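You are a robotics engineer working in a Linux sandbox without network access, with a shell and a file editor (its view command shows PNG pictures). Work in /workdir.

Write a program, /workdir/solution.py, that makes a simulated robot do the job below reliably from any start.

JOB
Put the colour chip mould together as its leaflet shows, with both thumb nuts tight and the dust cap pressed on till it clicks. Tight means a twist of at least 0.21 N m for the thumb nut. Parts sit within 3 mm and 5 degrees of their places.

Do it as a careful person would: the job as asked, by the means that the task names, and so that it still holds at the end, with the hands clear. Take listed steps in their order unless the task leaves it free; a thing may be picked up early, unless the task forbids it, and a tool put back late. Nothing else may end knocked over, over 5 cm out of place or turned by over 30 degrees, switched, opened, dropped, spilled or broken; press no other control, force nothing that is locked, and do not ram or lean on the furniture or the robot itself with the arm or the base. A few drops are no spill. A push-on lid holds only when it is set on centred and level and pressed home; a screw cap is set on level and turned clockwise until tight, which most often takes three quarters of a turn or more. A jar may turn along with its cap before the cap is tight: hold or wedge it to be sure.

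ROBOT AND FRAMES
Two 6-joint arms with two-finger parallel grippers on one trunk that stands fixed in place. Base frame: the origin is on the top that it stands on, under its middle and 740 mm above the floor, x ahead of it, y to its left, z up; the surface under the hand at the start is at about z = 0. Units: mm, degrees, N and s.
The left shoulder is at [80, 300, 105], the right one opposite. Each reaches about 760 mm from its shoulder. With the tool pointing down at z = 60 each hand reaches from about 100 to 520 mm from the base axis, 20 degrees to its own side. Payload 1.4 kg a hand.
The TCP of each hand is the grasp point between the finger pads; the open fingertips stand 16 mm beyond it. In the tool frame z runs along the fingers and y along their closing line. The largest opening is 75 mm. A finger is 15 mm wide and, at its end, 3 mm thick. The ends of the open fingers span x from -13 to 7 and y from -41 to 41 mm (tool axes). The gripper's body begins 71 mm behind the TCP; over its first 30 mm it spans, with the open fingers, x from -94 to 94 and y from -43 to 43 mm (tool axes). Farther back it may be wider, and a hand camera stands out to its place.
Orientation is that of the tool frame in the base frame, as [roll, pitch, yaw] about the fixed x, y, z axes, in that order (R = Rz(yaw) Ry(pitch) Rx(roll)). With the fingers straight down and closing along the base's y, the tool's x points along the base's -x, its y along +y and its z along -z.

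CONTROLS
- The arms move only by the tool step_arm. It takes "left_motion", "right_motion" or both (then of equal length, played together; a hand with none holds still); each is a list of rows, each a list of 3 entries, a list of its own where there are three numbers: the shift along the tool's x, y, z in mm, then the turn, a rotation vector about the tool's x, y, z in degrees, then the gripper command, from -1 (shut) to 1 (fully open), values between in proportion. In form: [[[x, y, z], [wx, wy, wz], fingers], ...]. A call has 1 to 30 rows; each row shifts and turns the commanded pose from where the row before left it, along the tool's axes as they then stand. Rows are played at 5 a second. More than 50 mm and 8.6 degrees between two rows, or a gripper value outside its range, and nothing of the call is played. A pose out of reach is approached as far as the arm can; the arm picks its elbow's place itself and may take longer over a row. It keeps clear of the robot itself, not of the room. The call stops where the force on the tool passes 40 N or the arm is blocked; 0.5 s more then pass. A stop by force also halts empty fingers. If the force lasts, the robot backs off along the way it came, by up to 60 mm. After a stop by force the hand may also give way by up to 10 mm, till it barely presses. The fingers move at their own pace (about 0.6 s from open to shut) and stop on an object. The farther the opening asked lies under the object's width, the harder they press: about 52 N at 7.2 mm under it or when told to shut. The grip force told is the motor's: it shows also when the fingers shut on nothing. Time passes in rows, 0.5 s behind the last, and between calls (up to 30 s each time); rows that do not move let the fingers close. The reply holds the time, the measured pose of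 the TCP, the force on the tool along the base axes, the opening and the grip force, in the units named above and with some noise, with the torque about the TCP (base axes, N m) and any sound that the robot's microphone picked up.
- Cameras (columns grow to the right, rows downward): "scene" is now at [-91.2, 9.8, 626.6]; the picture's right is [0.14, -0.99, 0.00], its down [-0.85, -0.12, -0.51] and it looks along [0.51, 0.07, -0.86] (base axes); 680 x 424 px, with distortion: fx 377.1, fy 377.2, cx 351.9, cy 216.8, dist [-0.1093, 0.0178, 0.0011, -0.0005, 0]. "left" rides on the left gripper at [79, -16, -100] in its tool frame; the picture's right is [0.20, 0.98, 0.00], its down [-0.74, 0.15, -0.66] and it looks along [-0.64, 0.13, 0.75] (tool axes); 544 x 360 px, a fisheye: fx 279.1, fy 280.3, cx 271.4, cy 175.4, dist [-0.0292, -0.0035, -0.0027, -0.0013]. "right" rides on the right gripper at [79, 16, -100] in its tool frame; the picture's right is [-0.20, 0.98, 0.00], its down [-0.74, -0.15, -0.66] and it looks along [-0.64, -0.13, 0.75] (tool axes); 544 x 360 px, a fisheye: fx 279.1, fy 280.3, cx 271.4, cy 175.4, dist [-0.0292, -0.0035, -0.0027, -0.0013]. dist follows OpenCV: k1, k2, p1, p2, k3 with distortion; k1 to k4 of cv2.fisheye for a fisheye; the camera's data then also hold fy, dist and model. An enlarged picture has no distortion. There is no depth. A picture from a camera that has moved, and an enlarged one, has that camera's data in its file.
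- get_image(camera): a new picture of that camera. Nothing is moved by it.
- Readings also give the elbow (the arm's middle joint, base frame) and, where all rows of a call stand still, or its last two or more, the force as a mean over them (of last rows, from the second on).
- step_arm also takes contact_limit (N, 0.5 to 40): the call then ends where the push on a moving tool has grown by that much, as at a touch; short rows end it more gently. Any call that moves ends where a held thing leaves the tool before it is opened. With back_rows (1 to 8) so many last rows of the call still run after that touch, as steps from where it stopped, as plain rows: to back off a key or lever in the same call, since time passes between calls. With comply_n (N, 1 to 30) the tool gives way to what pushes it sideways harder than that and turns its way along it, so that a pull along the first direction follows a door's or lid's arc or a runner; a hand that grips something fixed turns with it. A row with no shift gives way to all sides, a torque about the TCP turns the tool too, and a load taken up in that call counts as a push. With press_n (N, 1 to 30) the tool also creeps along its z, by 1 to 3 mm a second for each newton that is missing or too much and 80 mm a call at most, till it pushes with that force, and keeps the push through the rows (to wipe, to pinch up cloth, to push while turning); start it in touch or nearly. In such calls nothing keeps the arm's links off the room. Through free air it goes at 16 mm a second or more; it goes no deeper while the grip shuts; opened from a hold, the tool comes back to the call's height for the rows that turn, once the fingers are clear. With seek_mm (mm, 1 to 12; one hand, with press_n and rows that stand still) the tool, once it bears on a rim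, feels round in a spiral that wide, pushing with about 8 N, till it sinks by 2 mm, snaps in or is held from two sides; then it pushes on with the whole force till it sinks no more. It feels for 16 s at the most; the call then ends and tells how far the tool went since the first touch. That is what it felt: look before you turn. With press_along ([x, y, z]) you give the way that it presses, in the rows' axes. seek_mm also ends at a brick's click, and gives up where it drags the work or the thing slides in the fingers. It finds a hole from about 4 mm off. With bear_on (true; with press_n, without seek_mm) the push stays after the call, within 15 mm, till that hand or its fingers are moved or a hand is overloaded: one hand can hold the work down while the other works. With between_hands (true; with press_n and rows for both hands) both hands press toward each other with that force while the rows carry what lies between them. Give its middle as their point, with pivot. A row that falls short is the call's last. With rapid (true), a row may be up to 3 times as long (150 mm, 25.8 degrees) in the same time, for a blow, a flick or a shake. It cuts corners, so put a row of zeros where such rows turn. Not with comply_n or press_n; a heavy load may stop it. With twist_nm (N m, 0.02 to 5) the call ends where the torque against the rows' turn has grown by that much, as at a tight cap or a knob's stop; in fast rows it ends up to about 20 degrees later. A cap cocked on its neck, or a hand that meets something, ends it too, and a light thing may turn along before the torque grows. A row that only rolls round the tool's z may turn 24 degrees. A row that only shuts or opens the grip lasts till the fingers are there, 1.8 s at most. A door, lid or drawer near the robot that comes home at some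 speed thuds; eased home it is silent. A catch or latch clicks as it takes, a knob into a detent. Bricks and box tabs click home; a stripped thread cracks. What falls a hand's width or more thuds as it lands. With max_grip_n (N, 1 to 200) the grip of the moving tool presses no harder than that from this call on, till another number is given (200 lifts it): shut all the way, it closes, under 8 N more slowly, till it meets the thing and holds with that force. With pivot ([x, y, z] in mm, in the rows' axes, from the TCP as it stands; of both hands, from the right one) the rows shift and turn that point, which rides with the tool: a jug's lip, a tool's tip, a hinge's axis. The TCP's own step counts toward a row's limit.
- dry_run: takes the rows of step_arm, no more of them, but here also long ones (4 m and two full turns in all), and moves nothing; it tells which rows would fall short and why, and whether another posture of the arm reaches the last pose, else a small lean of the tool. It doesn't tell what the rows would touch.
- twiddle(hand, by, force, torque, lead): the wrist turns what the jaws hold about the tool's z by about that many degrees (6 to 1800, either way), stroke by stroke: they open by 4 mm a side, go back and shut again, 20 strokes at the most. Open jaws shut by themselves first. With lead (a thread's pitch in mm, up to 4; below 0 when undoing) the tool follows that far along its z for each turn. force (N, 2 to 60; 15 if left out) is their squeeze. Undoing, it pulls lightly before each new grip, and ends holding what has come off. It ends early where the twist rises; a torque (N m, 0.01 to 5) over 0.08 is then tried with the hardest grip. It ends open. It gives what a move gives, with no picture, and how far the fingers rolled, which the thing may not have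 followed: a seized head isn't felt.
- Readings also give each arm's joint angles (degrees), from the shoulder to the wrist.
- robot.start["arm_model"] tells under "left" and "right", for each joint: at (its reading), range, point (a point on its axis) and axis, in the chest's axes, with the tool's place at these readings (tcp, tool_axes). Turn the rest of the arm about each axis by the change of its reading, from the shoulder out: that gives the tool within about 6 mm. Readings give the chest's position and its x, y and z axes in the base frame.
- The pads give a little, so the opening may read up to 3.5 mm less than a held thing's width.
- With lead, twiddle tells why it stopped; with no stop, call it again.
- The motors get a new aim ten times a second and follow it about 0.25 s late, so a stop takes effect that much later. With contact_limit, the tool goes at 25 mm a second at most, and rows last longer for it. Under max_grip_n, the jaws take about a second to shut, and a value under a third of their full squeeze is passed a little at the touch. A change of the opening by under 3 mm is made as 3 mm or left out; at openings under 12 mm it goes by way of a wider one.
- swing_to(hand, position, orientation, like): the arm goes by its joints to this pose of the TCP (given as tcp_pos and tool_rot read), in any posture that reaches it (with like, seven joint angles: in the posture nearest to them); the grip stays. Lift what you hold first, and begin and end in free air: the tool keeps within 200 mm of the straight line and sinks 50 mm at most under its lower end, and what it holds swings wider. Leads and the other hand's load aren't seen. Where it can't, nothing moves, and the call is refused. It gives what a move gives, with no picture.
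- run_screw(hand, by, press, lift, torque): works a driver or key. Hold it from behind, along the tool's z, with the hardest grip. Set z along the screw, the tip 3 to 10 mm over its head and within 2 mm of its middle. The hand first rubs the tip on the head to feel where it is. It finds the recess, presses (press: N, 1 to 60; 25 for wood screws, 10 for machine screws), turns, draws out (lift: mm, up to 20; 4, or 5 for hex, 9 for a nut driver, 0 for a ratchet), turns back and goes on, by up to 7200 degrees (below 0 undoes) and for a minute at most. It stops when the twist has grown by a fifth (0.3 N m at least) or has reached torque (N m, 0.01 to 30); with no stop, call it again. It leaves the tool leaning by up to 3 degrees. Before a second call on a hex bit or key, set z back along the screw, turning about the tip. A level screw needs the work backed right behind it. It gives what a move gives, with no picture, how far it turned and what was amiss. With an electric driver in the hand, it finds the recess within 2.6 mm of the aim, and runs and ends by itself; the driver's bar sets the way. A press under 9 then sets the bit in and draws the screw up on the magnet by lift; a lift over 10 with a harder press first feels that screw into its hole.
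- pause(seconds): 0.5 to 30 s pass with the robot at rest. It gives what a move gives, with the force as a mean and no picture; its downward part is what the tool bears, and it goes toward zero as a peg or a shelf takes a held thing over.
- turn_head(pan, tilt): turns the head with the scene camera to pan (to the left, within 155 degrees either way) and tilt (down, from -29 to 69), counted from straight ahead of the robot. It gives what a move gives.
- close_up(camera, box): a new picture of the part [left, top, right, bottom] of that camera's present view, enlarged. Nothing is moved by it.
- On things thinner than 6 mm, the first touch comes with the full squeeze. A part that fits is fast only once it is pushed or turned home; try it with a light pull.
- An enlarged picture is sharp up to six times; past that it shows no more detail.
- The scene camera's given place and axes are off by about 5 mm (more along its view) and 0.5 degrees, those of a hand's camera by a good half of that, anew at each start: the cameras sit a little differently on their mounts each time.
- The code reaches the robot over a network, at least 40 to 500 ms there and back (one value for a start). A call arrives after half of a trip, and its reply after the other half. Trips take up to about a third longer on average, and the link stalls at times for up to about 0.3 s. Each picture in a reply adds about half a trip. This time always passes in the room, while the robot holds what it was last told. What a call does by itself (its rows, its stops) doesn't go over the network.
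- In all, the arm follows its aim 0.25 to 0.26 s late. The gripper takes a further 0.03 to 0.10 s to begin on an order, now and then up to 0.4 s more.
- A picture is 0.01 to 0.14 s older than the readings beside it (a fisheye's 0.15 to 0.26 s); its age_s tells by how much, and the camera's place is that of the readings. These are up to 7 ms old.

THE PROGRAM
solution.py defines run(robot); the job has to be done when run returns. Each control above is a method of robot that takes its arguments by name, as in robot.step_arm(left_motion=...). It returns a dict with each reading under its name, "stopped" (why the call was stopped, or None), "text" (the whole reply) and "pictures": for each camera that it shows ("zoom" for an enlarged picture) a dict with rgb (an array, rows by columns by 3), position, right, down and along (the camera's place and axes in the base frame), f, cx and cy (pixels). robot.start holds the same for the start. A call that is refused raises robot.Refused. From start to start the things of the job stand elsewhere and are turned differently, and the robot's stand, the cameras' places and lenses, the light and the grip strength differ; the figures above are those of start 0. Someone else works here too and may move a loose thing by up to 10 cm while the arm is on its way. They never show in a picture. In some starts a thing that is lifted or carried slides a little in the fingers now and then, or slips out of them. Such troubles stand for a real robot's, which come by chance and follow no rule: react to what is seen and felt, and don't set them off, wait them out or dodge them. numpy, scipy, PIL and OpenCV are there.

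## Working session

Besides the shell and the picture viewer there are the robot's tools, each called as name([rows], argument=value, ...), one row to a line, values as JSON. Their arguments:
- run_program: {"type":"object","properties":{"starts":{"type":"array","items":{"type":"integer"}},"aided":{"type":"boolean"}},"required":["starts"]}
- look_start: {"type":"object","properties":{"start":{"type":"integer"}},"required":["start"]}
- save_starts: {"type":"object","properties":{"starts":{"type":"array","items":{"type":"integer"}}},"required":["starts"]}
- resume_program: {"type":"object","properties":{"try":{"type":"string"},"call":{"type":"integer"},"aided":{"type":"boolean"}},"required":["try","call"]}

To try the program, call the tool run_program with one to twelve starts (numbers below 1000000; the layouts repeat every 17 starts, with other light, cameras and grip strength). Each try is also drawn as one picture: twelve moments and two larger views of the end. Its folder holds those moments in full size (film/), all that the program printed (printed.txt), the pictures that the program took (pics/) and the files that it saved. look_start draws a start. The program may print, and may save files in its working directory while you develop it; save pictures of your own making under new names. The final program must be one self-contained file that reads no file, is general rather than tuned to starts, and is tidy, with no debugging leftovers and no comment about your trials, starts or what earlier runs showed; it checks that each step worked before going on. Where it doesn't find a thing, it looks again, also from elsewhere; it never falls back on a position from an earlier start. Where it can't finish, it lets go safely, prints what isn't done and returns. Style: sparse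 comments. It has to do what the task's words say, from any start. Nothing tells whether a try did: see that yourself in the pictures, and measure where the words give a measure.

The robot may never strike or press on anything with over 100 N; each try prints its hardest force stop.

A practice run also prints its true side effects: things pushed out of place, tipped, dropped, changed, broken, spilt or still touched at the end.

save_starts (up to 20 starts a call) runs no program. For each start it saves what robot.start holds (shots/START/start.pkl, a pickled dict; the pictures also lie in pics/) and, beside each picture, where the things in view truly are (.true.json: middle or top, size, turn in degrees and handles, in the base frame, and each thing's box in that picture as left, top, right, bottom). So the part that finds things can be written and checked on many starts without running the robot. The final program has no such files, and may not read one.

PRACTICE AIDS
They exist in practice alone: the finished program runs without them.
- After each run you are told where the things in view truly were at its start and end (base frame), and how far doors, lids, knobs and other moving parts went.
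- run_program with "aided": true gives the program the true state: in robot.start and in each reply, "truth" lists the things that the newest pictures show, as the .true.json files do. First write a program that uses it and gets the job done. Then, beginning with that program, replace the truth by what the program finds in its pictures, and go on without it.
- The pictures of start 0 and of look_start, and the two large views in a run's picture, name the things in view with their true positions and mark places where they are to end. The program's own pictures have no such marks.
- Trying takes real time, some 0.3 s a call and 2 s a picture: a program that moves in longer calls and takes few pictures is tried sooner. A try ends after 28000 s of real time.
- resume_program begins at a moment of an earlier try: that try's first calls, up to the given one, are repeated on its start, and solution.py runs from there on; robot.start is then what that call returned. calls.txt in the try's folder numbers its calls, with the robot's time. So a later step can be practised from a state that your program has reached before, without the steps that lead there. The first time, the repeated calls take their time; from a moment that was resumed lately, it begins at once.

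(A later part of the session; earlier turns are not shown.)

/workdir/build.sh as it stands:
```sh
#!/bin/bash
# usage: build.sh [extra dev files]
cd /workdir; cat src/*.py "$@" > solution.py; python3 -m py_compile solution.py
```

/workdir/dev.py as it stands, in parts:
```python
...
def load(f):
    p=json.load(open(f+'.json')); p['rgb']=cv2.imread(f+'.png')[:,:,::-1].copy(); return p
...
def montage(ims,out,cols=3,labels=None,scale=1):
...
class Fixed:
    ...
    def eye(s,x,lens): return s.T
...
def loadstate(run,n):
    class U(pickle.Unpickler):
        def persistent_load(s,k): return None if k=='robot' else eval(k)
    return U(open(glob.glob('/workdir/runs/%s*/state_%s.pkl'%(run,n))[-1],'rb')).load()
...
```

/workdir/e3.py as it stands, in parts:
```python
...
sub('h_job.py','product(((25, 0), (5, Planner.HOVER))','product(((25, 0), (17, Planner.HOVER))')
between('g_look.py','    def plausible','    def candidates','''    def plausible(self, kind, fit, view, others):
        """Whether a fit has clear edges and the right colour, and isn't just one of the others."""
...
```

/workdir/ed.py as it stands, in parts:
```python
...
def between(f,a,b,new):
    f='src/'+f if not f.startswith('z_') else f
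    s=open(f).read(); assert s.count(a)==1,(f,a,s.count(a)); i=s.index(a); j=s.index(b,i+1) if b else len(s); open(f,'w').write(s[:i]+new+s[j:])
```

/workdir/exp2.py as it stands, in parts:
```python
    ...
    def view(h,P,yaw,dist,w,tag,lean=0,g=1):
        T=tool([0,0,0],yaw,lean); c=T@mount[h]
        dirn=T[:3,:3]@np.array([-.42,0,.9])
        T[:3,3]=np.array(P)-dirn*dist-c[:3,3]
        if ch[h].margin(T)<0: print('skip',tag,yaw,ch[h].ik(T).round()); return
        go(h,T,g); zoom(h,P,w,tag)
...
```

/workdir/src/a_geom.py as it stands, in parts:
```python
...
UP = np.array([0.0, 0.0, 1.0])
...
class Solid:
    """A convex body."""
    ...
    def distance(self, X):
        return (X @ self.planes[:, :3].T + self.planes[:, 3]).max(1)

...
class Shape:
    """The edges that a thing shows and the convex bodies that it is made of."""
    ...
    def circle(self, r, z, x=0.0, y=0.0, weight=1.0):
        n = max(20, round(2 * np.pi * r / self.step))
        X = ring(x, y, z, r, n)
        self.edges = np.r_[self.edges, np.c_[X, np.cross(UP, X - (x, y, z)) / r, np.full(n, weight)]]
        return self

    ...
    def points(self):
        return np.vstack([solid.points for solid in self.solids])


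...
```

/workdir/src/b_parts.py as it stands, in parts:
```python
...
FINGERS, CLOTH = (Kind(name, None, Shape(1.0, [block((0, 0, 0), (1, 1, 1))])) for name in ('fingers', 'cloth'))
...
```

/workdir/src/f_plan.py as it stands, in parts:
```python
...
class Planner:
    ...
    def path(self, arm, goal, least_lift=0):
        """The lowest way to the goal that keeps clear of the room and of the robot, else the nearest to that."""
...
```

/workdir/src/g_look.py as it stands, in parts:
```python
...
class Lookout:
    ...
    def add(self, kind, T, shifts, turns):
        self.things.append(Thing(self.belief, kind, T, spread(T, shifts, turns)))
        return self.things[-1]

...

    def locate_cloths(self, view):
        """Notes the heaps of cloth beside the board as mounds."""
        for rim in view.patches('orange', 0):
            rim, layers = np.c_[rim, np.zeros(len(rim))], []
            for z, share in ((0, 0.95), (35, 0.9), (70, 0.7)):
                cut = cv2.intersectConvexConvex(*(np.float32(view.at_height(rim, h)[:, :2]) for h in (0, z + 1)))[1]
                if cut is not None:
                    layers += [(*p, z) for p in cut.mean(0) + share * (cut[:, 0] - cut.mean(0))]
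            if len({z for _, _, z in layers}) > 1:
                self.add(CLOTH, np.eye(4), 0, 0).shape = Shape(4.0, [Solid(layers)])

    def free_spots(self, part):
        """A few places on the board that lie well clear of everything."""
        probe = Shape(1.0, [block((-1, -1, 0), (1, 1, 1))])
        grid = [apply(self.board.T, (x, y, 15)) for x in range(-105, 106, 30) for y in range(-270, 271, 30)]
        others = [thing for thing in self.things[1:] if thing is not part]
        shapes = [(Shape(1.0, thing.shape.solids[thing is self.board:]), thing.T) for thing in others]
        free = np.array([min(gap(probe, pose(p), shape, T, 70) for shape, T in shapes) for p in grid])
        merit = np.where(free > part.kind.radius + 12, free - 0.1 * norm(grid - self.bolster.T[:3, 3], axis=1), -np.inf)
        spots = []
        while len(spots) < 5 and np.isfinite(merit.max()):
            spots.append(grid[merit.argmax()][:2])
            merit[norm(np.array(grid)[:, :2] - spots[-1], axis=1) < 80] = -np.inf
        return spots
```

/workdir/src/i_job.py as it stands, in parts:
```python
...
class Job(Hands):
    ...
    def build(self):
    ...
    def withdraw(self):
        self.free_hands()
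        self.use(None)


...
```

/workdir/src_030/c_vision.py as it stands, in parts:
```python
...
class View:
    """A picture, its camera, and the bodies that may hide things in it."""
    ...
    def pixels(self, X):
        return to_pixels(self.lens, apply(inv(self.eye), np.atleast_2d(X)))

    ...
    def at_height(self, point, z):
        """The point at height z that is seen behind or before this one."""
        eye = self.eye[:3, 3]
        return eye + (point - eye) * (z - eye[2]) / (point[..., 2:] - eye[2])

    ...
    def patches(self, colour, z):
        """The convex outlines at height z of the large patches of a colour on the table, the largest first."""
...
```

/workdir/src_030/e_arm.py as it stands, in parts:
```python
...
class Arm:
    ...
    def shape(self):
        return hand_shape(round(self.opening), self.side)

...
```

```bash
cd /workdir; cat src/i_job.py z_debug.py; cat ed.py lg.sh mkstate.py; head -c 1500 z_state.py
```

```text
# ---------------------------------------------------------------- the job

class Job(Hands):
    def __init__(self, robot):
        super().__init__(robot)
        ends = np.eye(4), spin(z=180)
        self.base = base = Seat(BOLSTER, None, np.eye(4), 0)
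        inserts = [Seat(INSERT, base, end @ shift(28.5, 0, 1), 12, 3.5) for end in ends]
        plate = Seat(PLATE, base, shift(z=21), 32.3)
        bush = Seat(BUSH, plate, shift(z=10.2), 13.8)
        self.seats = [Seat(RUNNER, base, shift(z=1), 12), *inserts,
                      *(Seat(CORE_PIN, insert, shift(9.3, 11, 12), 14) for insert in inserts),
                      *(Seat(GUIDE_PIN, base, end @ shift(58, -16, 9), 12) for end in ends), plate,
                      *(Seat(NUT, base, end @ shift(80, 0, 44.4), 10.9, travel=7.5) for end in ends), bush,
                      Seat(RING, bush, shift(z=2.3), 20.2), Seat(CAP, bush, shift(z=18.8), 6.2, travel=1.8)]
        self.reviewed = self.clicked = False
        self.nuts, self.turns = {}, 0

    def overview(self):
        """Parks the arms and turns the head to the board."""
        self.use(None)
        return self.head.face(self.board.T[:3, 3])

    def survey(self):
        del self.things[1:]
        self.board = self.bolster = None
        view = View(self.head.lens, self.head)
        for y in (0, 400, -400, None):
            if self.locate_board(view):
                break
            if y is None:
                raise Failed('the kit board is not in sight')
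            view = self.head.face((300, y))
        view = self.overview()
        self.locate_board(view)
        self.observe(self.board, view, 0.45)
        self.observe(self.add(LEAFLET, self.board.T @ shift(182, 0, 2), (8, 25, 0), (0, 0, 3)), view, 0.45)
        self.locate_cloths(view)
        tiles = self.find_bolster()
        self.scan(PLATE, tiles)
        self.scan_closely(PARTS[1:], tiles)
        self.base.part = self.bolster

    def find_bolster(self):
        for pan in (0, 120, -120):
            self.overview()
            self.head.face(self.board.T[:3, 3] + (0, pan, 0))
            tiles = self.tiles()
            if self.locate_bolster(tiles):
                return tiles
        raise Failed('the bolster is not in sight')

    def find(self, kind):
        """Looks for a loose part with the head, then with the hands, first where the head can't see."""
        view = self.overview()
        self.scan_closely([kind], self.tiles())
        points, odds = self.hideouts(kind)
        odds[self.shown(view, points, 12)] *= 0.15
        near = np.exp(-(norm(points[:, None] - points, axis=2) / 70) ** 2)
        for yaw in (0, 50, -50) * 10:
            if self.loose(kind):
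                return
            best = (near @ odds).argmax()
            odds *= 1 - 0.6 * near[best]
            if arm := self.peer_any(points[best], yaw):
                view = arm.look(points[best] + corners([-120, -120, 0], [120, 120, 30]))
                for strict in (True, False):
                    self.scan(kind, [view], strict, 0.6 if strict else 0.68)
                odds[self.shown(view, points, 40)] *= 0.1
        if not self.loose(kind):
            self.misled[kind].clear()
            raise Failed(f'no {kind.name} is in sight')

    def forget(self, thing):
        super().forget(thing)
        for seat in self.seats:
            if seat.part is thing:
                seat.part = None
                self.turns = 0 if seat.kind is NUT else self.turns

    def free_hands(self):
        for arm in self.arms:
            if arm.load:
                self.put_back(arm)
            elif arm not in self.parked:
                arm.grip(min(75, arm.opening + 10))
                arm.trace([drawn_back(arm.T, np.clip(130 - arm.T[2, 3], 0, 50))], 10)

    def recover(self, trouble):
        """Frees the hands after a mishap and finds what has gone astray."""
        if self.attempt:
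            self.planner.spurned.append(self.attempt)
            self.attempt = None
        self.free_hands()
        if isinstance(trouble, Lost) and trouble.part is self.bolster:
            self.find_bolster()
        elif isinstance(trouble, Lost) and trouble.part in self.things:
            trouble.part.misses += isinstance(trouble, Missed)
            if not isinstance(trouble, Missed) or trouble.part.misses > 2:
                self.forget(trouble.part)

    def install(self, kind, seats):
        """Brings a part of this kind one move nearer to one of the seats."""
        if not self.loose(kind):
            self.find(kind)
        for part in self.loose(kind):
            for seat in seats:
                if seat.has(part, 9, 15) and any(self.confirm(view, part, seat) for view in self.views_of(part)):
                    return
        moves = {part: self.plan(part, seats) for part in self.loose(kind)}
        part = min(moves, key=lambda part: getattr(moves[part], 'cost', np.inf))
        move = self.approach(part, seats, moves[part])
        self.take(part, move)
        if move.seat is None:
            return self.put_down(move)
        arm, seat = move.arm, seats[move.seat]
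        arm.snapped = False
        self.insert(move, seat)
        self.release(arm, move.opening[1], seat.T[:3, 2])
        self.clicked = kind is CAP and arm.snapped
        self.confirm(arm.look(self.outline(part, 30)), part, seat)

    def review(self):
        """Checks that all parts set so far are still in their seats."""
        doubtful = [seat for seat in self.seats if seat.part]
        for view in self.views_of(self.bolster):
            self.sight_mould(view)
            for seat in doubtful:
                seat.part.loosen(0.3, 0.3)
            doubtful = [seat for seat in doubtful if not (self.observe(seat.part, view, 0.5) and seat.has(seat.part, 3, 5))]
            if not doubtful:
                break
        for seat in doubtful:
            if seat.part:
                self.forget(seat.part)
        self.reviewed = True

    def screw_down(self, seats):
        """Winds both nuts nearly home before either is tightened, so that the plate stays level."""
        seat = seats[self.turns % 2]
        if seat.part not in self.nuts:
            self.nuts[seat.part] = Nut(self, seat)
        self.nuts[seat.part].work(tight=self.turns > 0)
        self.turns += 1

    def press(self, cap):
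        """Presses the cap with the shut fingers, harder and harder, till it snaps on."""
        arm, facing, _ = self.face_axis(cap.T @ shift(z=24), 0)

        def at(depth):
            return pose(apply(cap.T, (0, 0, 8 - depth)), facing[:3, :3]) @ pose(-PAD)

        def look():
            view = arm.look(self.outline(cap, 45))
            self.sight_mould(view)
            cap.loosen((0.5, 0.5, 1), 0.5)
            if not self.observe(cap, view):
                raise Lost(cap)

        arm.grip(0, 200)
        self.travel(arm, at(-30))
        look()
        arm.go(at(-10), 1.5)
        arm.go(at(-2), 0.7)
        arm.snapped, rest = False, arm.reply[arm.name + '_contact_force'][2]
        for depth in range(8, 100, 6):
            arm.trace([at(depth)], 3, still=2)
            if arm.snapped or arm.reply[arm.name + '_contact_force'][2] > min(35, rest + 31):
                break
        self.clicked = arm.snapped
        arm.trace([at(-30)], 8)
        look()

    def next_step(self):
        """What is to be done next, in the leaflet's order, and the way to do it."""
        nuts = [seat for seat in self.seats if seat.kind is NUT]
        if not self.base.part:
            return 'finding the kit', self.survey
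        for arm in self.arms:
            if arm not in self.calibrated:
                return f'learning the errors of the {arm.name} arm', lambda: self.calibrate(arm)
        for seat in self.seats:
            if seat.kind is BUSH and self.turns < 4:
                return f'turning the thumb nuts, round {self.turns + 1}', lambda: self.screw_down(nuts)
            if seat.kind is PLATE and not self.reviewed:
                return 'checking the parts under the top plate', self.review
            if not seat.part:
                seats = [other for other in self.seats if other.kind is seat.kind and not other.part]
                return f'setting in the {seat.kind.name}', lambda: self.install(seat.kind, seats)
        if not self.clicked:
            return 'pressing the dust cap on', lambda: self.press(self.seats[-1].part)

    def build(self):
        tries, trouble = Counter(), None
        while step := self.next_step():
            name, action = step
            tries[name] += 1
            if tries[name] > 40:
                raise Failed(f'{name} and all after it ({trouble})')
            try:
                if trouble:
                    trouble = self.recover(trouble)
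                else:
                    action()
                    self.attempt = None
            except Exception as failure:
                trouble = failure

    def withdraw(self):
        self.free_hands()
        self.use(None)


def run(robot):
    job = Job(robot)
    try:
        job.build()
        print('The mould is together, its nuts are tight and the cap has clicked.')
    except Failed as trouble:
        print('Not done:', trouble)
    for _ in range(3):
        try:
            return job.withdraw()
        except Exception as trouble:
            print('The hands are not parked:', trouble)


# ---- dev only: logging
import time as _time, pickle as _pickle
_N=[0];_LOG=open('log.txt','w');_T0=_time.time()
np.set_printoptions(suppress=True,linewidth=200,precision=1)
def _p(*a): print('%5.0f'%(_time.time()-_T0),*a,file=_LOG,flush=True)
def _save(view,items,label):
    im=np.clip(view.rgb,0,255).astype(np.uint8)
    for shape,T,col in items:
        rows=view.outline(shape,T)
        if len(rows):
            for u,v in view.pixels(apply(T,rows[:,:3])): im[int(round(v)),int(round(u))]=col
    im=np.ascontiguousarray(im[:,:,::-1]);_N[0]+=1
    cv2.putText(im,'%d %s'%(_N[0],label),(4,18),0,.6,(0,255,255),1);cv2.imwrite('o%03d.jpg'%_N[0],im,[1,92]);return _N[0]
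def _wrap(cls,name,after=None,before=None):
    f=getattr(cls,name)
    def g(self,*a,**k):
        if before: before(self,*a,**k)
        r=f(self,*a,**k)
        if after: after(r,self,*a,**k)
        return r
    setattr(cls,name,g)
_TR=[[]]
def _tr(kind,T):
    c=[t for t in _TR[0] if 'centre' in t and kind.name in t['name']]
    if not c: return ''
    t=min(c,key=lambda t:norm(T[:3,3]-t['centre']));return 'TRUE %s t%s y%s'%(np.array(t['centre']).astype(int),t.get('tilt'),t.get('yaw'))
def _match(fit,self,thing,view):
    T=thing.T;d=twist_to(T,fit.T);R=T[:3,:3]
    n=_save(view,[(thing.shape,T,(255,0,0)),(thing.shape,fit.T,(0,255,0))],'%s %.2f'%(thing.kind.name,fit.score))
    _p('  o%d %s score %.2f seen %.0f sur %.0f d'%(n,thing.kind.name,fit.score,fit.seen,fit.surprise),R@d[:3],R@d[3:],'at',fit.T[:3,3],_tr(thing.kind,fit.T))
_wrap(Belief,'match',_match)
_polish=polish
def polish(kind,shape,hits,view,favourite=None,fully=True):
    flips=fully
    fit=_polish(kind,shape,hits,view,favourite,flips)
    if isinstance(view.camera,Arm) and flips and (favourite is not None or fit.score>.6):
        n=_save(view,[(shape,fit.T,(0,255,0))],'polish %s %.2f'%(kind.name,fit.score))
        _p('  o%d polish %s %.2f'%(n,kind.name,fit.score),fit.T[:3,3],'axis',fit.T[:3,2]*10,_tr(kind,fit.T))
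    return fit
def _plan(m,self,part,*a):
    if m is None: return _p('plan NONE',part.kind.name,part.T[:3,3],part.T[:3,2]*10)
    T=part.T@m.take;G=m.goal@m.leave
    _p('plan',part.kind.name,m.arm.name,'cost %.1f'%m.cost,'from',T[:3,3],'z',T[:3,2]*10,'to',G[:3,3],'z',G[:3,2]*10,'seat',m.seat,m.opening)
_wrap(Planner,'plan',_plan)
_wrap(Arm,'grip',lambda r,s,o,*a:_p('  grip',s.name,o,'->',s.opening,s.reply[s.name+'_grasp_force']))
def _go(r,s,T,*a,**k): _p('  go',T[:3,3],'miss',s.T[:3,3]-T[:3,3],turn_of(s.T[:3,:3]@T[:3,:3].T),'lag',s.lag)
_wrap(Arm,'go',_go)
_wrap(Hands,'height',lambda r,s,arm,seat:_p('  height %.1f'%r,'off',apply(inv(seat.T),arm.load.T[:3,3])[:2],'F',arm.reply[arm.name+'_contact_force']))
_wrap(Hands,'stir',before=lambda s,arm,T,r,k:_p('  stir',r))
_wrap(Hands,'check_load',lambda r,s,arm,v:_p('  held',arm.load.local[:3,3],'axis',arm.load.local[:3,2]*57.3))
def _inst(r,s,view,part,seat): _p('INSTALLED' if seat.part else 'NOT SEATED',part.kind.name,twist_to(seat.T,part.T),'clock',view.camera.reply['clock'],'call',_CALLS[0])
_wrap(Hands,'confirm',_inst)
import traceback as _tb
_wrap(Job,'recover',before=lambda s,t:_p('TROUBLE',t,'call',_CALLS[0],'in',[f.name for f in _tb.extract_tb(t.__traceback__) if f.name not in('g','<lambda>','build')],*([] if isinstance(t,Failed) else ['BUG',''.join(_tb.format_exception(t))])))
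_CALLS=[0]
class _Count:
    def __init__(s,r): s._r=r
    def __getattr__(s,n):
        f=getattr(s._r,n)
        if n in('start','Refused'): return f
        def g(*a,**k):
            _CALLS[0]+=1;r=f(*a,**k)
            if r.get('pictures'): _TR[0]=r.get('truth') or []
            return r
        return g
_run=run
_STATE=None
class _P(_pickle.Pickler):
    def persistent_id(s,o):
        if isinstance(o,_Count): return 'robot'
        if isinstance(o,(type,Kind)):
            return next((k for k,v in globals().items() if v is o and k[0]!='_'),None)
        if isinstance(o,Shape):
            return next((k+'.shape' for k,v in globals().items() if isinstance(v,Kind) and v.shape is o),None)
def _dump(job,tag):
    job.calls=_CALLS[0]
    for c in (job.head,*job.arms):
        c.lens=dict(c.lens);c.lens['rgb']=np.zeros(c.lens['rgb'].shape,np.uint8)
    for a in job.arms: a.reply={k:v for k,v in a.reply.items() if k not in('pictures','truth')}
    with open('state_%d.pkl'%_CALLS[0],'wb') as f: _P(f).dump(job)
    _p('STATE',tag,_CALLS[0])
def run(robot):
    robot=_Count(robot)
    if _STATE is None: return _run(robot)
    import io,zlib,base64
    class U(_pickle.Unpickler):
        def persistent_load(s,k): return robot if k=='robot' else eval(k)
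    job=U(io.BytesIO(zlib.decompress(base64.b64decode(_STATE)))).load();_CALLS[0]=job.calls
    if isinstance(job.misled,list):
        job.misled=defaultdict(list)
        for t in job.belief.things: t.sighted,t.misses=False,0
    try: _resumed(job)
    except Failed as t: print('Not done:',t)
def _resumed(job): job.build();job.withdraw()
_LAST=[None]
def _step(r,s):
    key=(r and r[0],sum(bool(x.part) for x in s.seats))
    if key!=_LAST[0] and s.base.part and not any(a.load for a in s.arms): _LAST[0]=key;_dump(s,r and r[0])
_wrap(Job,'next_step',_step)
_wrap(Nut,'look',lambda r,s:_p('  nut turned %.0f z %.2f'%(s.turned,s.part.local[2,3])))
_wrap(Nut,'tighten',lambda r,s:_p('TIGHT',s.arm.name,s.span,'turned %.0f'%s.turned,_TW[-14:]))
_TW=[]
_wrap(Arm,'note',lambda r,s,reply:_TW.append(reply[s.name+'_ft_torque'][2]))
_wrap(Job,'press',lambda r,s,cap:_p('PRESS',s.clicked,cap.local[:3,3]))
_wrap(Job,'review',lambda r,s:_p('REVIEW',[bool(x.part) for x in s.seats[:7]]))
_wrap(Job,'withdraw',before=lambda s:_p('END',s.next_step() and s.next_step()[0],'cpu %.0f'%_time.process_time(),'clock',s.arms[0].reply['clock'],'calls',_CALLS[0]))
_TROUBLES=[0]
def _cap(s,t):
    _TROUBLES[0]+=1
    if _TROUBLES[0]>_MAXT: _p('END too many troubles','cpu %.0f'%_time.process_time());raise SystemExit('too many troubles')
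_MAXT=11
_wrap(Job,'recover',before=_cap)
def _note(r,s,reply):
    for line in reply.get('text','').split('\n'):
        if 'heard' in line: _p('  SOUND',line,reply[s.name+'_contact_force'])
    if reply.get('stopped'): _p('  STOPPED',reply['stopped'])
_wrap(Arm,'note',_note)
_wrap(Hands,'calibrate',lambda r,s,arm:_p('CAL',arm.name,s.belief.x[arm.lens_slots]))
def _truthcheck(r,s):
    th=[t for t in s.robot.get_image(camera='scene').get('truth',[]) if 'centre' in t]
    tb=[t for t in th if 'bolster' in t['name']]
    out='SURVEY missing %s'%[k.name for k in PARTS if s.missing(k)]
    if tb:
        off=s.bolster.T[:3,3]-(np.array(tb[0]['centre'])-(0,0,12));out+=' off %s'%off
        for p in s.loose(*PARTS):
            d=min([norm(p.T[:3,3]-off-t['centre']) for t in th if t['name']==p.kind.name]+[999])
            if d>15: out+=' FALSE %s %s'%(p.kind.name,p.T[:3,3])
    _p(out)
_wrap(Job,'survey',_truthcheck)
def _scanned(r,s,kind,views,*a,**k):
    if views and isinstance(views[0].camera,Head): _p('scan',kind.name,len(views),[p.T[:3,3].round().tolist() for p in s.loose(kind)])
_wrap(Lookout,'scan',_scanned)
def sub(f,a,b):
    f='src/'+f if not f.startswith('z_') else f
    s=open(f).read(); assert s.count(a)==1,(f,a[:80],s.count(a)); open(f,'w').write(s.replace(a,b))
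def between(f,a,b,new):
    f='src/'+f if not f.startswith('z_') else f
    s=open(f).read(); assert s.count(a)==1,(f,a,s.count(a)); i=s.index(a); j=s.index(b,i+1) if b else len(s); open(f,'w').write(s[:i]+new+s[j:])
#!/bin/bash
# key lines of a run log
for d in "$@"; do for f in runs/$d*/log.txt; do echo "== $f"; grep -E "SURVEY|REVIEW|TROUBLE|INSTALLED|NOT SEATED|STOPPED|SOUND|stir|TIGHT|PRESS|END" $f | cut -c1-${W:-150}; done; done
import sys,glob,zlib,base64
f=glob.glob('runs/%s*/state_%s.pkl'%(sys.argv[1],sys.argv[2]))[-1]
open('z_state.py','w').write('\n_STATE=%r\n'%base64.b64encode(zlib.compress(open(f,'rb').read(),9)));print(f)

_STATE=b'eNrs3Hk8VlvcN35TSGkwpagMZUhkiAy5vpKkjBmSocwSiszzFEIIGSoNMiURyjxcX3MSIhRCMmUo0WCO5zz3/dP9z68/zvndv3Pu5znX+4/yeu1rXXvtvfben7XWXvhRxQXTkP2HcMqTdqaxp/j9Y71j+cLXOdiZ2jnFWlGeCqc2tbC9YGEZG04t/58/rH2G3C02nOWS80V7dyEjMzsHC6GLzrZOF0wcHEzcY8M3GjlYmNldcnRycDZzir0RG77uPz4ZG05zyfw/P3IjVpksKPYouWns1VjNWD5lcuXOoFirjeHrzJ3c7S3+dxEKS8nY0JD/3EoZTn44Vk1N7eTqH/7jH2Uyp1jTUPkMajKyXRz5EtKWM/BM5MzPM11NsLruwMdj9XvlaL3qrktatQALMxl9WFgbvisO3jdZ8QrI/ibFu4ImTxXf+7U/y/8wCmL/YejX//9/16PLuLaw2XgAd3iPVpWW1sCRsa8LZp2jILrP5s7kzx9QvcPzotTpB2h9TX7vtvBCZKKrM+40vQM1828+Rw/ZA4uV7XlH7hg4tEO+TOZBNHg85a2+YWYPtw9bWFilReLafng/HriWXPMAHB7GezLU3gc98j3XNZ3H4RbVYOzQjiGImJ9hwrFBmAit/25I9xMIe8XNXjwaQo6aMO44o2HIyPJLtY1MhalWPQFXhfvAsZi/xTHCFPcLXostk95aKdO143RL1ZbKufVLehYx39GzaKCFmfIDHrqi6zT8pRKaRdmT9Joa/7b2Jfl/t3r550jilCL+2XI6acrbwreq/elyMZOnr+ZZWvzpcoENR8Xf7z/1p8vlS561Eu7588enVS12VzXc/09fn1cDeITaTI3+9P6KBXafbLUI/tPlavf26tFU+P3peiovGhVv1FH50+W6gx0JqY7Wf7rc7SuXkvbL2P/pcvoUadI79UL/9udE7B+JFU6uEWu1wWrT/w4/qy2/ok+5MzjWijVUviF0HZmvn/6JsB3sciqGPQWi3eXgmk+jXqF0H01X3SdaGxygjmFg6WT1awwvcrRV7mzHf9vjJVFgm7wRTzb4mA9L1x3/gNHuFAkCGwYhI3C6Xd/WCR1UPd59ic7GT6k5p0wfdWDaAUt//sJrIMR14tZOASe0plwKqrJ0APZNcfQHvp1H5iVdOjOZIIzn2xsxMfZfl+GTWYa6BsdQtCfuGIyvj4eBQ+1kBtUOmETTxrFX1RtYfZqOWR++APUyxZPpXO/g5tnSs70d3zHXuXqUc9sH5AwbMQfdAshMi0aKDY9hfKsNt80VYVDViBLcY3cDKe5vuXTf5QEGPhHTjtK4iYep3Odu743C3k3tiXFpvnDDz0WEBo7/5fa91CusZhl/H3qcbgt9Tqau/N3n+Hapd7uZvv113CdW+z/ZT8UBjzbD2EzR0m/3/2LiSe5IfMc/Frf7qtvW3RDZWlnbMXiyNngadsUrNzHZD4Aw/eeXG79ZoEJqbc02+mLsqqI8t+
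```

```bash
cd /workdir; cat > e4.py <<'EOF'
from ed import *
between('g_look.py','    def locate_cloths','    def free_spots','''    def locate_cloths(self, view):
        """Notes the heaps of cloth beside the board as mounds."""
        for rim in view.patches('orange', 0):
            foot = np.c_[rim, np.zeros(len(rim))]
            cone = Solid(np.r_[view.at_height(foot, -50), view.at_height(foot, 150)])
            tower = Solid(np.r_[foot - 50 * UP, foot + 150 * UP])
            grid = np.array(list(product(*map(np.linspace, rim.min(0), rim.max(0)), (0, 35, 70))))
            mound = grid[np.maximum(cone.distance(grid), tower.distance(grid)) < -2 - grid[:, 2] ** 2 / 330]
            if mound[:, 2].any():
                self.add(CLOTH, np.eye(4), 0, 0).shape = Shape(4.0, [Solid(mound)])

''')
EOF
python3 e4.py; ./build.sh z_debug.py; cat dev.py; ls runs | tail -20
```

```text
import os
os.environ['OMP_NUM_THREADS']=os.environ['OPENBLAS_NUM_THREADS']='1'
import glob,pickle,json,sys,os
for _f in sorted(glob.glob('/workdir/src/*.py')): exec(compile(open(_f).read(),_f,'exec'),globals())
np.set_printoptions(suppress=True,linewidth=170,precision=2)
def load(f):
    p=json.load(open(f+'.json')); p['rgb']=cv2.imread(f+'.png')[:,:,::-1].copy(); return p
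def draw(view,items,k=1,gain=1.0):
    im=np.clip(view.rgb*gain,0,255).astype(np.uint8)
    if k!=1: im=cv2.resize(im,None,fx=k,fy=k,interpolation=cv2.INTER_CUBIC)
    for it in items:
        shape,T=it[:2]; col=it[2] if len(it)>2 else (0,255,0)
        rows=view.outline(shape,T)
        if len(rows):
            for u,v in (view.pixels(apply(T,rows[:,:3]))+.5)*k-.5: im[int(round(v)),int(round(u))]=col
    return im
def montage(ims,out,cols=3,labels=None,scale=1):
    h=max(i.shape[0] for i in ims);w=max(i.shape[1] for i in ims)
    W=np.zeros((h*((len(ims)+cols-1)//cols),w*min(cols,len(ims)),3),np.uint8)
    for n,i in enumerate(ims):
        i=np.ascontiguousarray(i).astype(np.uint8)
        if labels: cv2.putText(i,str(labels[n]),(4,16),0,.5/min(scale,1)**.5,(255,255,0),1)
        W[(n//cols)*h:(n//cols)*h+i.shape[0],(n%cols)*w:(n%cols)*w+i.shape[1]]=i
    if scale!=1: W=cv2.resize(W,None,fx=scale,fy=scale,interpolation=cv2.INTER_AREA)
    cv2.imwrite(out,W[:,:,::-1])
def rpose(r,h): return pose(r[h+'_tcp_pos'],Rotation.from_euler('xyz',r[h+'_tool_rot'],degrees=True).as_matrix())
class Fixed:
    def __init__(s,T): s.T=T;s.belief=Belief();s.lens_slots=[]
    def eye(s,x,lens): return s.T
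def view_of(pic,eye=None): return View(pic,Fixed(camera_pose(pic) if eye is None else eye))
class FakeRobot:
    def __init__(s,n): s.start=pickle.load(open('/workdir/shots/%d/start.pkl'%n,'rb'))
KINDS={k.name:k for k in(RUNNER,INSERT,CORE_PIN,GUIDE_PIN,PLATE,NUT,BUSH,RING,CAP)}
def survey_log(n):
    return pickle.load(open(glob.glob('/workdir/runs/00[678]_start%d/log.pkl'%n)[0],'rb'))
def truth_of(n):
    D=survey_log(n); out=[]
    for th in [D['start']['truth']]+[e['r'].get('truth',[]) for e in D['log'] if 'r' in e]:
        for t in th:
            if 'centre' in t and not any(o['name']==t['name'] and norm(np.subtract(o['centre'],t['centre']))<4 for o in out): out.append(t)
    return out
def truth_job(n):
    J=Job(FakeRobot(n)); th=truth_of(n)
    by=[t for t in th if t['name']=='top plate'][0]['centre'][1]+20
    J.board=J.add(BOARD,shift(315,by),0,0);J.add(LEAFLET,shift(497,by,2),0,0)
    for t in th:
        if 'yaw' not in t: continue
        T=pose(t['centre'],turn([0,0,t['yaw']]))
        if t['name']=='mould bolster': J.bolster=J.add(BOLSTER,raised(T,-12),1,1)
        elif t['name'] in KINDS: J.add(KINDS[t['name']],T@spin(y=t['tilt'] if KINDS[t['name']].turned else 0),3,5)
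    return J
def loadstate(run,n):
    class U(pickle.Unpickler):
        def persistent_load(s,k): return None if k=='robot' else eval(k)
    return U(open(glob.glob('/workdir/runs/%s*/state_%s.pkl'%(run,n))[-1],'rb')).load()
import re
def pic_of(run,n):
    d=sorted(glob.glob('/workdir/runs/%s*'%run))[-1];c=d+'/thumbs.pkl'
    th=lambda f:cv2.resize(cv2.imread(f),(40,40),interpolation=cv2.INTER_AREA)[3:].astype(np.int16)
    if not os.path.exists(c): pickle.dump({f[:-4]:th(f) for f in glob.glob(d+'/pics/*zoom.png')},open(c,'wb'))
    T=pickle.load(open(c,'rb'));o=th(d+'/o%03d.jpg'%n)
    return min(T,key=lambda f:np.abs(T[f]-o).mean())
def state_before(run,n):
    d=sorted(glob.glob('/workdir/runs/%s*'%run))[-1];s=None
    for l in open(d+'/log.txt'):
        if 'STATE' in l: s=l.split()[-1]
        if ' o%d '%n in l: break
    return loadstate(run,s or min(int(re.findall(r'state_(\d+)',f)[0]) for f in glob.glob(d+'/state_*')))
def replay(run,n,J=None):
    J=J or state_before(run,n);pic=load(pic_of(run,n))
    if pic['rgb'].shape[0]!=pic['rgb'].shape[1]: return J,View(pic,J.head)
    C=camera_pose(pic)
    def fitness(arm):
        T=C@inv(arm.seat);q=arm.chain.joints(T);return norm(twist_to(arm.chain.tool(q),T))+1e3*(arm.chain.slack(q)<-5)
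    arm=min(J.arms,key=fitness);arm.stand(C@inv(arm.seat));return J,View(pic,arm)
def fresh(J):
    J.things[0].shape=STAND.shape;J.planner.spurned=[];J.misled=defaultdict(list);J.attempt=None;J.use=lambda a:None
    return J
_ASK=[0]
def _can(s,legs,*poses):
    _ASK[0]+=1;return True
def offline(): Arm.can=_can
def route(J,p,seats=None):
    import time
    seats=seats or [s for s in J.seats if s.kind is p.kind and not s.part]
    t=time.time();_ASK[0]=0;m=J.plan(p,seats)
    print(p.kind.name,p.T[:3,3],p.T[:3,2],'%.1fs'%(time.time()-t),'asked',_ASK[0])
    if m:
        T=p.T@m.take;G=m.goal@m.leave
        print('   ',m.arm.name,'cost %.1f own %.1f'%(m.cost,J.planner.own_cost(m.arm,T)),T[:3,3].round(),'z',T[:3,2],'x',T[:3,0],m.arm.joints(T).round(),'->',G[:3,3].round(),G[:3,2],m.goal[:3,2],m.seat,m.opening)
    return m
028_start64
028_start65
028_start66
029_start37
030_start69
030_start70
030_start71
030_start74
030_start75
030_start77
030_start78
030_start80
031_start101
031_start86
031_start87
031_start88
031_start91
031_start92
031_start95
031_start97
```

```bash
cd /workdir; cat > t16.py <<'EOF'
from dev import *
import time
ims=[];lab=[]
for d in sorted(glob.glob('runs/03[01]_start*')):
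    st=sorted(int(re.findall(r'state_(\d+)',f)[0]) for f in glob.glob(d+'/state_*'))
    run=os.path.basename(d)
    if st:
        J=loadstate(run,st[0])
    else:
        J=loadstate('030_start74',sorted(int(re.findall(r'state_(\d+)',f)[0]) for f in glob.glob('runs/030_start74/state_*'))[0]); J.belief.x[J.head.lens_slots]=0
    f=sorted(glob.glob(d+'/pics/*_scene.png'))
    pic=load(f[min(2,len(f)-1)][:-4])
    v=View(pic,J.head)
    old=[t for t in J.things if t.kind is CLOTH]
    J.things=[t for t in J.things if t.kind is not CLOTH]
    t=time.time();J.locate_cloths(v)
    new=[t for t in J.things if t.kind is CLOTH]
    print(run,len(old),len(new),'%.2f'%(time.time()-t),[(t.shape.points.min(0).round(),t.shape.points.max(0).round(),len(t.shape.points),len(t.shape.solids[0].skin)) for t in new],[(t.shape.points.min(0).round(),t.shape.points.max(0).round()) for t in old])
    if new:
        im=v.rgb.copy()
        for t in new:
            for u,w in v.pixels(t.shape.solids[0].skin): cv2.circle(im,(int(u),int(w)),1,(0,255,0),-1)
        ims.append(im);lab.append(run)
montage(ims[-4:],'v/a.png',2,lab[-4:])
EOF
python3 t16.py
```

```text
030_start69 2 2 0.11 [(array([268., 322.,   0.]), array([534., 716.,  70.]), 63, 301), (array([ 191., -605.,    0.]), array([ 421., -391.,   70.]), 53, 323)] [(array([268., 322.,   0.]), array([530., 706.,  70.])), (array([ 195., -605.,    0.]), array([ 420., -391.,   70.]))]
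030_start70 2 2 0.09 [(array([ 181., -455.,    0.]), array([ 425., -243.,   70.]), 47, 337), (array([282., 465.,   0.]), array([464., 709.,  70.]), 73, 372)] [(array([ 184., -454.,    0.]), array([ 423., -242.,   70.])), (array([285., 465.,   0.]), array([465., 705.,  70.]))]
030_start71 2 2 0.09 [(array([275., 377.,   0.]), array([519., 721.,  70.]), 72, 303), (array([ 189., -548.,    0.]), array([ 423., -336.,   70.]), 48, 294)] [(array([276., 375.,   0.]), array([519., 716.,  70.])), (array([ 191., -547.,    0.]), array([ 426., -337.,   70.]))]
030_start74 3 3 0.10 [(array([260., 167.,   0.]), array([456., 407.,  70.]), 77, 417), (array([315., 427.,   0.]), array([549., 549.,  70.]), 32, 191), (array([ 277., -672.,    0.]), array([ 413., -541.,   70.]), 47, 288)] [(array([262., 167.,   0.]), array([457., 402.,  70.])), (array([318., 422.,   0.]), array([533., 543.,  70.])), (array([ 281., -676.,    0.]), array([ 417., -542.,   70.]))]
030_start75 2 2 0.08 [(array([270., 266.,   0.]), array([530., 652.,  70.]), 69, 310), (array([ 203., -665.,    0.]), array([ 423., -447.,   70.]), 47, 286)] [(array([269., 264.,   0.]), array([530., 643.,  70.])), (array([ 206., -666.,    0.]), array([ 427., -447.,   70.]))]
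030_start77 2 2 0.08 [(array([267., 273.,   0.]), array([521., 693.,  70.]), 59, 248), (array([ 201., -655.,    0.]), array([ 419., -443.,   70.]), 52, 300)] [(array([270., 269.,   0.]), array([512., 684.,  70.])), (array([ 203., -655.,    0.]), array([ 419., -443.,   70.]))]
030_start78 2 2 0.19 [(array([273., 363.,   0.]), array([513., 691.,  70.]), 67, 300), (array([ 183., -563.,    0.]), array([ 417., -351.,   70.]), 45, 304)] [(array([275., 362.,   0.]), array([508., 686.,  70.])), (array([ 185., -565.,    0.]), array([ 420., -353.,   70.]))]
030_start80 2 2 0.09 [(array([277., 373.,   0.]), array([533., 703.,  70.]), 76, 325), (array([ 185., -552.,    0.]), array([ 421., -340.,   70.]), 41, 295)] [(array([278., 370.,   0.]), array([532., 696.,  70.])), (array([ 189., -551.,    0.]), array([ 420., -341.,   70.]))]
031_start101 2 2 0.09 [(array([271., 266.,   0.]), array([525., 630.,  70.]), 66, 309), (array([ 206., -656.,    0.]), array([ 418., -444.,   70.]), 48, 276)] [(array([273., 267.,   0.]), array([519., 624.,  70.])), (array([ 211., -654.,    0.]), array([ 418., -445.,   70.]))]
031_start86 2 2 0.08 [(array([271., 325.,   0.]), array([523., 673.,  70.]), 75, 323), (array([ 201., -605.,    0.]), array([ 429., -389.,   70.]), 49, 308)] [(array([275., 326.,   0.]), array([531., 675.,  70.])), (array([ 206., -603.,    0.]), array([ 431., -391.,   70.]))]
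031_start87 2 2 0.08 [(array([ 181., -448.,    0.]), array([ 421., -236.,   70.]), 45, 339), (array([284., 471.,   0.]), array([466., 729.,  70.]), 75, 354)] [(array([ 182., -446.,    0.]), array([ 421., -238.,   70.])), (array([286., 473.,   0.]), array([467., 724.,  70.]))]
031_start88 2 2 0.09 [(array([265., 367.,   0.]), array([513., 709.,  70.]), 75, 320), (array([ 185., -559.,    0.]), array([ 421., -345.,   70.]), 50, 315)] [(array([266., 366.,   0.]), array([507., 705.,  70.])), (array([ 188., -557.,    0.]), array([ 422., -345.,   70.]))]
031_start91 3 3 0.10 [(array([272., 171.,   0.]), array([474., 415.,  70.]), 78, 429), (array([ 287., -663.,    0.]), array([ 421., -547.,   70.]), 40, 259), (array([327., 433.,   0.]), array([553., 473.,  35.]), 28, 138)] [(array([262., 167.,   0.]), array([457., 402.,  70.])), (array([318., 422.,   0.]), array([533., 543.,  70.])), (array([ 281., -676.,    0.]), array([ 417., -542.,   70.]))]
031_start92 2 2 0.11 [(array([274., 267.,   0.]), array([544., 683.,  70.]), 67, 273), (array([ 201., -661.,    0.]), array([ 417., -449.,   70.]), 53, 293)] [(array([276., 264.,   0.]), array([541., 677.,  70.])), (array([ 206., -663.,    0.]), array([ 420., -451.,   70.]))]
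031_start95 2 2 0.14 [(array([258., 369.,   0.]), array([516., 719.,  70.]), 66, 311), (array([ 171., -555.,    0.]), array([ 411., -341.,   70.]), 49, 305)] [(array([261., 368.,   0.]), array([505., 716.,  70.])), (array([ 173., -554.,    0.]), array([ 412., -340.,   70.]))]
031_start97 2 2 0.09 [(array([263., 367.,   0.]), array([515., 689.,  70.]), 76, 337), (array([ 181., -557.,    0.]), array([ 415., -343.,   70.]), 50, 312)] [(array([263., 365.,   0.]), array([497., 681.,  70.])), (array([ 184., -558.,    0.]), array([ 415., -346.,   70.]))]
```

```bash
cd /workdir; cat z_exp.py; ls runs/031_start92 | grep state; ls runs/031_start95 | grep state; ls runs/031_start87 | grep state; W=200 ./lg.sh 031_start92 | tail -20
```

```text
def _resumed(job):
    job.things[0].shape=STAND.shape
    P=job.planner;k=INSERT;arm=job.arms[0];job.things=job.things[:2];job.board.put(shift(315,22),np.zeros((6,6)))
    job.use(None)
    def ask(T):
        rows=[[*twist_to(arm.aim,arm.reading(T)).reshape(2,3).tolist(),1]]
        t=job.robot.dry_run(left_motion=rows)['text']
        return 'OK' if 'short' not in t else t[t.index('short by')+9:][:4]
    for p,yaw,ax in (((151,335,18),133,(-2.1,-.1,9.8)),((147,314,13),179,(0,0,1)),((158,318,19),171,(-3.7,.5,9.3))):
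        T0=pose(p,swing(UP,unit(np.array(ax,float)+1e-9)))@spin(z=yaw);print(p)
        tools=T0@k.grips;ok=(tools[:,2,2]<-.45)&(abs(tools[:,2,1])<.6)&np.isfinite(P.rough_costs(arm,tools,k.bottom(T0)))
        for g in np.flatnonzero(ok):
            T=tools[g];c=P.clearance(hand_shape(round(k.widths[g]+7),arm.side),T,9);own=P.own_cost(arm,T)
            if c>-1 and own<99:
                print('  ',T[:3,2]*10,T[:3,0]*10,'flaw %.1f room %.1f own %.0f'%(k.flaws[g],c,own),ask(T),ask(drawn_back(T,45)),[ask(pose(p)@T) for p in ring(0,0,-2,4,4)],[arm.can(P.legs(arm,drawn_back(T,45),*lu)) for lu in ((0,0),(12,0),(12,25))],P.allowed(arm,T))
state_118.pkl
state_188.pkl
state_253.pkl
state_295.pkl
state_359.pkl
state_396.pkl
state_40.pkl
state_494.pkl
state_497.pkl
state_539.pkl
state_56.pkl
state_574.pkl
state_78.pkl
state_128.pkl
state_163.pkl
state_434.pkl
state_49.pkl
state_549.pkl
state_66.pkl
state_667.pkl
state_700.pkl
state_795.pkl
state_805.pkl
state_88.pkl
state_124.pkl
state_159.pkl
state_45.pkl
state_63.pkl
state_85.pkl
 1204   stir 3.5
 1237 INSTALLED core pin [ -0.1   0.1  -0.    0.    0.  105. ] clock 522.4 call 359
 1307 INSTALLED guide pin [  0.2   0.3  -0.   -0.    0.  165. ] clock 583.0 call 396
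 1465 INSTALLED guide pin [ -0.1  -0.1  -0.    0.    0.  -15. ] clock 727.0 call 494
 1470 REVIEW [True, True, True, True, True, True, True]
 1540   stir 3.5
 1572 INSTALLED top plate [ 0.1 -0.5 -0.  -0.  -0.   0.1] clock 794.8 call 539
 1619 INSTALLED thumb nut [ -0.   -0.   -0.1  -0.    0.  150. ] clock 839.1 call 574
 1627 TROUBLE the thumb nut is not where it was call 578 in ['install', 'approach', 'inspect']
 1710 TROUBLE the thumb nut is not where it was call 618 in ['install', 'approach']
 1792 TROUBLE the thumb nut is not where it was call 657 in ['install', 'approach']
 1878 TROUBLE the thumb nut is not where it was call 697 in ['install', 'approach', 'inspect']
 1957 TROUBLE the thumb nut is not where it was call 735 in ['install', 'approach']
 2037 TROUBLE the thumb nut is not where it was call 773 in ['install', 'approach']
 2116 TROUBLE the thumb nut is not where it was call 810 in ['install', 'approach']
 2195 TROUBLE the thumb nut is not where it was call 850 in ['install', 'approach']
 2276 TROUBLE the thumb nut is not where it was call 887 in ['install', 'approach']
 2346 TROUBLE the thumb nut is not where it was call 921 in ['install', 'approach', 'inspect']
 2426 TROUBLE the thumb nut is not where it was call 959 in ['install', 'approach', 'inspect']
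 2510 END too many troubles cpu 622
```

```bash
cd /workdir; cat > z_exp.py <<'EOF'
def _resumed(job):
    n=sum(bool(s.part) for s in job.seats);f=job.next_step
    job.next_step=lambda:None if sum(bool(s.part) for s in job.seats)>=n+_MORE else f()
    job.build();job.withdraw()
_MORE=1
EOF
python3 mkstate.py 031_start92 574; ./build.sh z_debug.py z_state.py z_exp.py
```

```text
runs/031_start92/state_574.pkl
```

resume_program(try="031_start92", call=574, aided=true)

```text
start 92: the program crashed; ended at 839 s after 0 calls; force stops 0; side effects: none; picture: runs/032_start92/film.png
truly, at the start (base frame, mm): mould bolster middle [245.0, -85.0, 42.0], turned -90.0 degrees; cavity insert middle [80.0, -52.0, 13.0], turned 140.0 degrees; guide pin middle [444.0, -30.0, 29.0], turned 99.0 degrees; core pin middle [457.0, 148.0, 23.0], turned 41.0 degrees; cavity insert middle [152.0, 22.0, 18.0], turned 46.0 degrees; guide pin middle [486.0, 175.0, 6.0], turned -90.0 degrees; core pin middle [473.0, -178.0, 15.0], turned -80.0 degrees; runner block middle [264.0, 154.0, 21.0], turned -73.0 degrees; top plate middle [390.0, -105.0, 23.0], turned -90.0 degrees; sprue bush middle [454.0, -234.0, 25.0], turned -95.0 degrees; locating ring middle [259.0, -372.0, 14.0], turned 79.0 degrees; thumb nut middle [453.0, -421.0, 14.0], turned 178.0 degrees; thumb nut middle [174.0, -153.0, 17.0], turned -55.0 degrees; orange t-shirt middle [353.0, 364.0, 32.0], its own corners (two of the hem, then the upper outer ends) [[393.0, 317.0, 2.0], [353.0, 381.0, 1.0], [372.0, 475.0, 7.0], [422.0, 395.0, 13.0]], the middle of its top edge [374.0, 484.0, 4.0], 19% lying open; blue kit board middle [315.0, -85.0, 12.0], turned -90.0 degrees; mould leaflet middle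 [590.0, -102.0, 133.0], turned -90.0 degrees
truly, at the end (base frame, mm): mould bolster middle [245.0, -85.0, 42.0], turned -90.0 degrees; cavity insert middle [246.0, -114.0, 31.0], turned -90.0 degrees; guide pin middle [230.0, -143.0, 39.0], turned 171.0 degrees; core pin middle [234.0, -48.0, 43.0], turned 38.0 degrees; cavity insert middle [245.0, -57.0, 31.0], turned 90.0 degrees; guide pin middle [261.0, -27.0, 39.0], turned -13.0 degrees; core pin middle [257.0, -123.0, 43.0], turned -100.0 degrees; runner block middle [245.0, -85.0, 31.0], turned -90.0 degrees; top plate middle [246.0, -85.0, 51.0], turned -90.0 degrees; sprue bush middle [454.0, -234.0, 25.0], turned -95.0 degrees; locating ring middle [259.0, -372.0, 14.0], turned 79.0 degrees; dust cap middle [156.0, -383.0, 13.0], turned -11.0 degrees; thumb nut middle [453.0, -421.0, 14.0], turned 178.0 degrees; thumb nut middle [245.0, -165.0, 74.0], turned -152.0 degrees; orange t-shirt middle [353.0, 364.0, 32.0], its own corners (two of the hem, then the upper outer ends) [[393.0, 317.0, 2.0], [353.0, 381.0, 1.0], [372.0, 475.0, 7.0], [422.0, 395.0, 13.0]], the middle of its top edge [374.0, 484.0, 4.0], 19% lying open; blue kit board middle [315.0, -85.0, 12.0], turned -90.0 degrees
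truly, parts that move: air compressor power switch turns from 0 (shut) to 50 (open) degrees: -0 at the start, -0 to -0 on the way, -0 at the end
Traceback (most recent call last):
  File "solution.py", line 2211, in run
    try: _resumed(job)
         ~~~~~~~~^^^^^
  File "solution.py", line 2257, in _resumed
    job.build();job.withdraw()
    ~~~~~~~~~^^
  File "solution.py", line 2087, in build
    while step := self.next_step():
                  ~~~~~~~~~~~~~~^^
  File "solution.py", line 2256, in <lambda>
    job.next_step=lambda:None if sum(bool(s.part) for s in job.seats)>=n+_MORE else f()
                                                                                    ~^^
  File "solution.py", line 2138, in g
    if after: after(r,self,*a,**k)
              ~~~~~^^^^^^^^^^^^^^^
  File "solution.py", line 2217, in _step
    if key!=_LAST[0] and s.base.part and not any(a.load for a in s.arms): _LAST[0]=key;_dump(s,r and r[0])
                                                                                       ~~~~~^^^^^^^^^^^^^^
  File "solution.py", line 2199, in _dump
    with open('state_%d.pkl'%_CALLS[0],'wb') as f: _P(f).dump(job)
                                                   ~~~~~~~~~~^^^^^
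AttributeError: Can't get local object '_resumed.<locals>.<lambda>'
```

```bash
cd /workdir; cat > z_exp.py <<'EOF'
def _resumed(job):
    n=sum(bool(s.part) for s in job.seats);f=Job.next_step
    Job.next_step=lambda j:None if sum(bool(s.part) for s in job.seats)>=n+_MORE else f(j)
    job.build();job.withdraw()
_MORE=1
EOF
./build.sh z_debug.py z_state.py z_exp.py
```

```text
(no output)
```

resume_program(try="031_start92", call=574, aided=true)

```text
start 92: the program ran to its end; ended at 1178 s after 220 calls; force stops 0; side effects: none; picture: runs/033_start92/film.png
truly, at the start (base frame, mm): mould bolster middle [245.0, -85.0, 42.0], turned -90.0 degrees; cavity insert middle [80.0, -52.0, 13.0], turned 140.0 degrees; guide pin middle [444.0, -30.0, 29.0], turned 99.0 degrees; core pin middle [457.0, 148.0, 23.0], turned 41.0 degrees; cavity insert middle [152.0, 22.0, 18.0], turned 46.0 degrees; guide pin middle [486.0, 175.0, 6.0], turned -90.0 degrees; core pin middle [473.0, -178.0, 15.0], turned -80.0 degrees; runner block middle [264.0, 154.0, 21.0], turned -73.0 degrees; top plate middle [390.0, -105.0, 23.0], turned -90.0 degrees; sprue bush middle [454.0, -234.0, 25.0], turned -95.0 degrees; locating ring middle [259.0, -372.0, 14.0], turned 79.0 degrees; thumb nut middle [453.0, -421.0, 14.0], turned 178.0 degrees; thumb nut middle [174.0, -153.0, 17.0], turned -55.0 degrees; orange t-shirt middle [353.0, 364.0, 32.0], its own corners (two of the hem, then the upper outer ends) [[393.0, 317.0, 2.0], [353.0, 381.0, 1.0], [372.0, 475.0, 7.0], [422.0, 395.0, 13.0]], the middle of its top edge [374.0, 484.0, 4.0], 19% lying open; blue kit board middle [315.0, -85.0, 12.0], turned -90.0 degrees; mould leaflet middle [590.0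, -102.0, 133.0], turned -90.0 degrees
truly, at the end (base frame, mm): mould bolster middle [245.0, -85.0, 42.0], turned -90.0 degrees; cavity insert middle [246.0, -114.0, 31.0], turned -90.0 degrees; guide pin middle [230.0, -143.0, 39.0], turned 171.0 degrees; core pin middle [234.0, -48.0, 43.0], turned 38.0 degrees; cavity insert middle [245.0, -57.0, 31.0], turned 90.0 degrees; guide pin middle [261.0, -27.0, 39.0], turned -13.0 degrees; runner block middle [245.0, -85.0, 31.0], turned -90.0 degrees; top plate middle [246.0, -85.0, 51.0], turned -90.0 degrees; sprue bush middle [454.0, -234.0, 25.0], turned -95.0 degrees; locating ring middle [259.0, -372.0, 14.0], turned 79.0 degrees; dust cap middle [156.0, -383.0, 13.0], turned -11.0 degrees; thumb nut middle [245.0, -5.0, 74.0], turned 167.0 degrees; thumb nut middle [245.0, -165.0, 74.0], turned -152.0 degrees; orange t-shirt middle [353.0, 364.0, 32.0], its own corners (two of the hem, then the upper outer ends) [[393.0, 317.0, 2.0], [353.0, 381.0, 1.0], [372.0, 475.0, 7.0], [422.0, 395.0, 13.0]], the middle of its top edge [374.0, 484.0, 4.0], 19% lying open; folded orange t-shirt middle [281.0, -528.0, 31.0], turned -89.0 degrees; folded orange t-shirt middle [279.0, -536.0, 10.0], turned -91.0 degrees
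```

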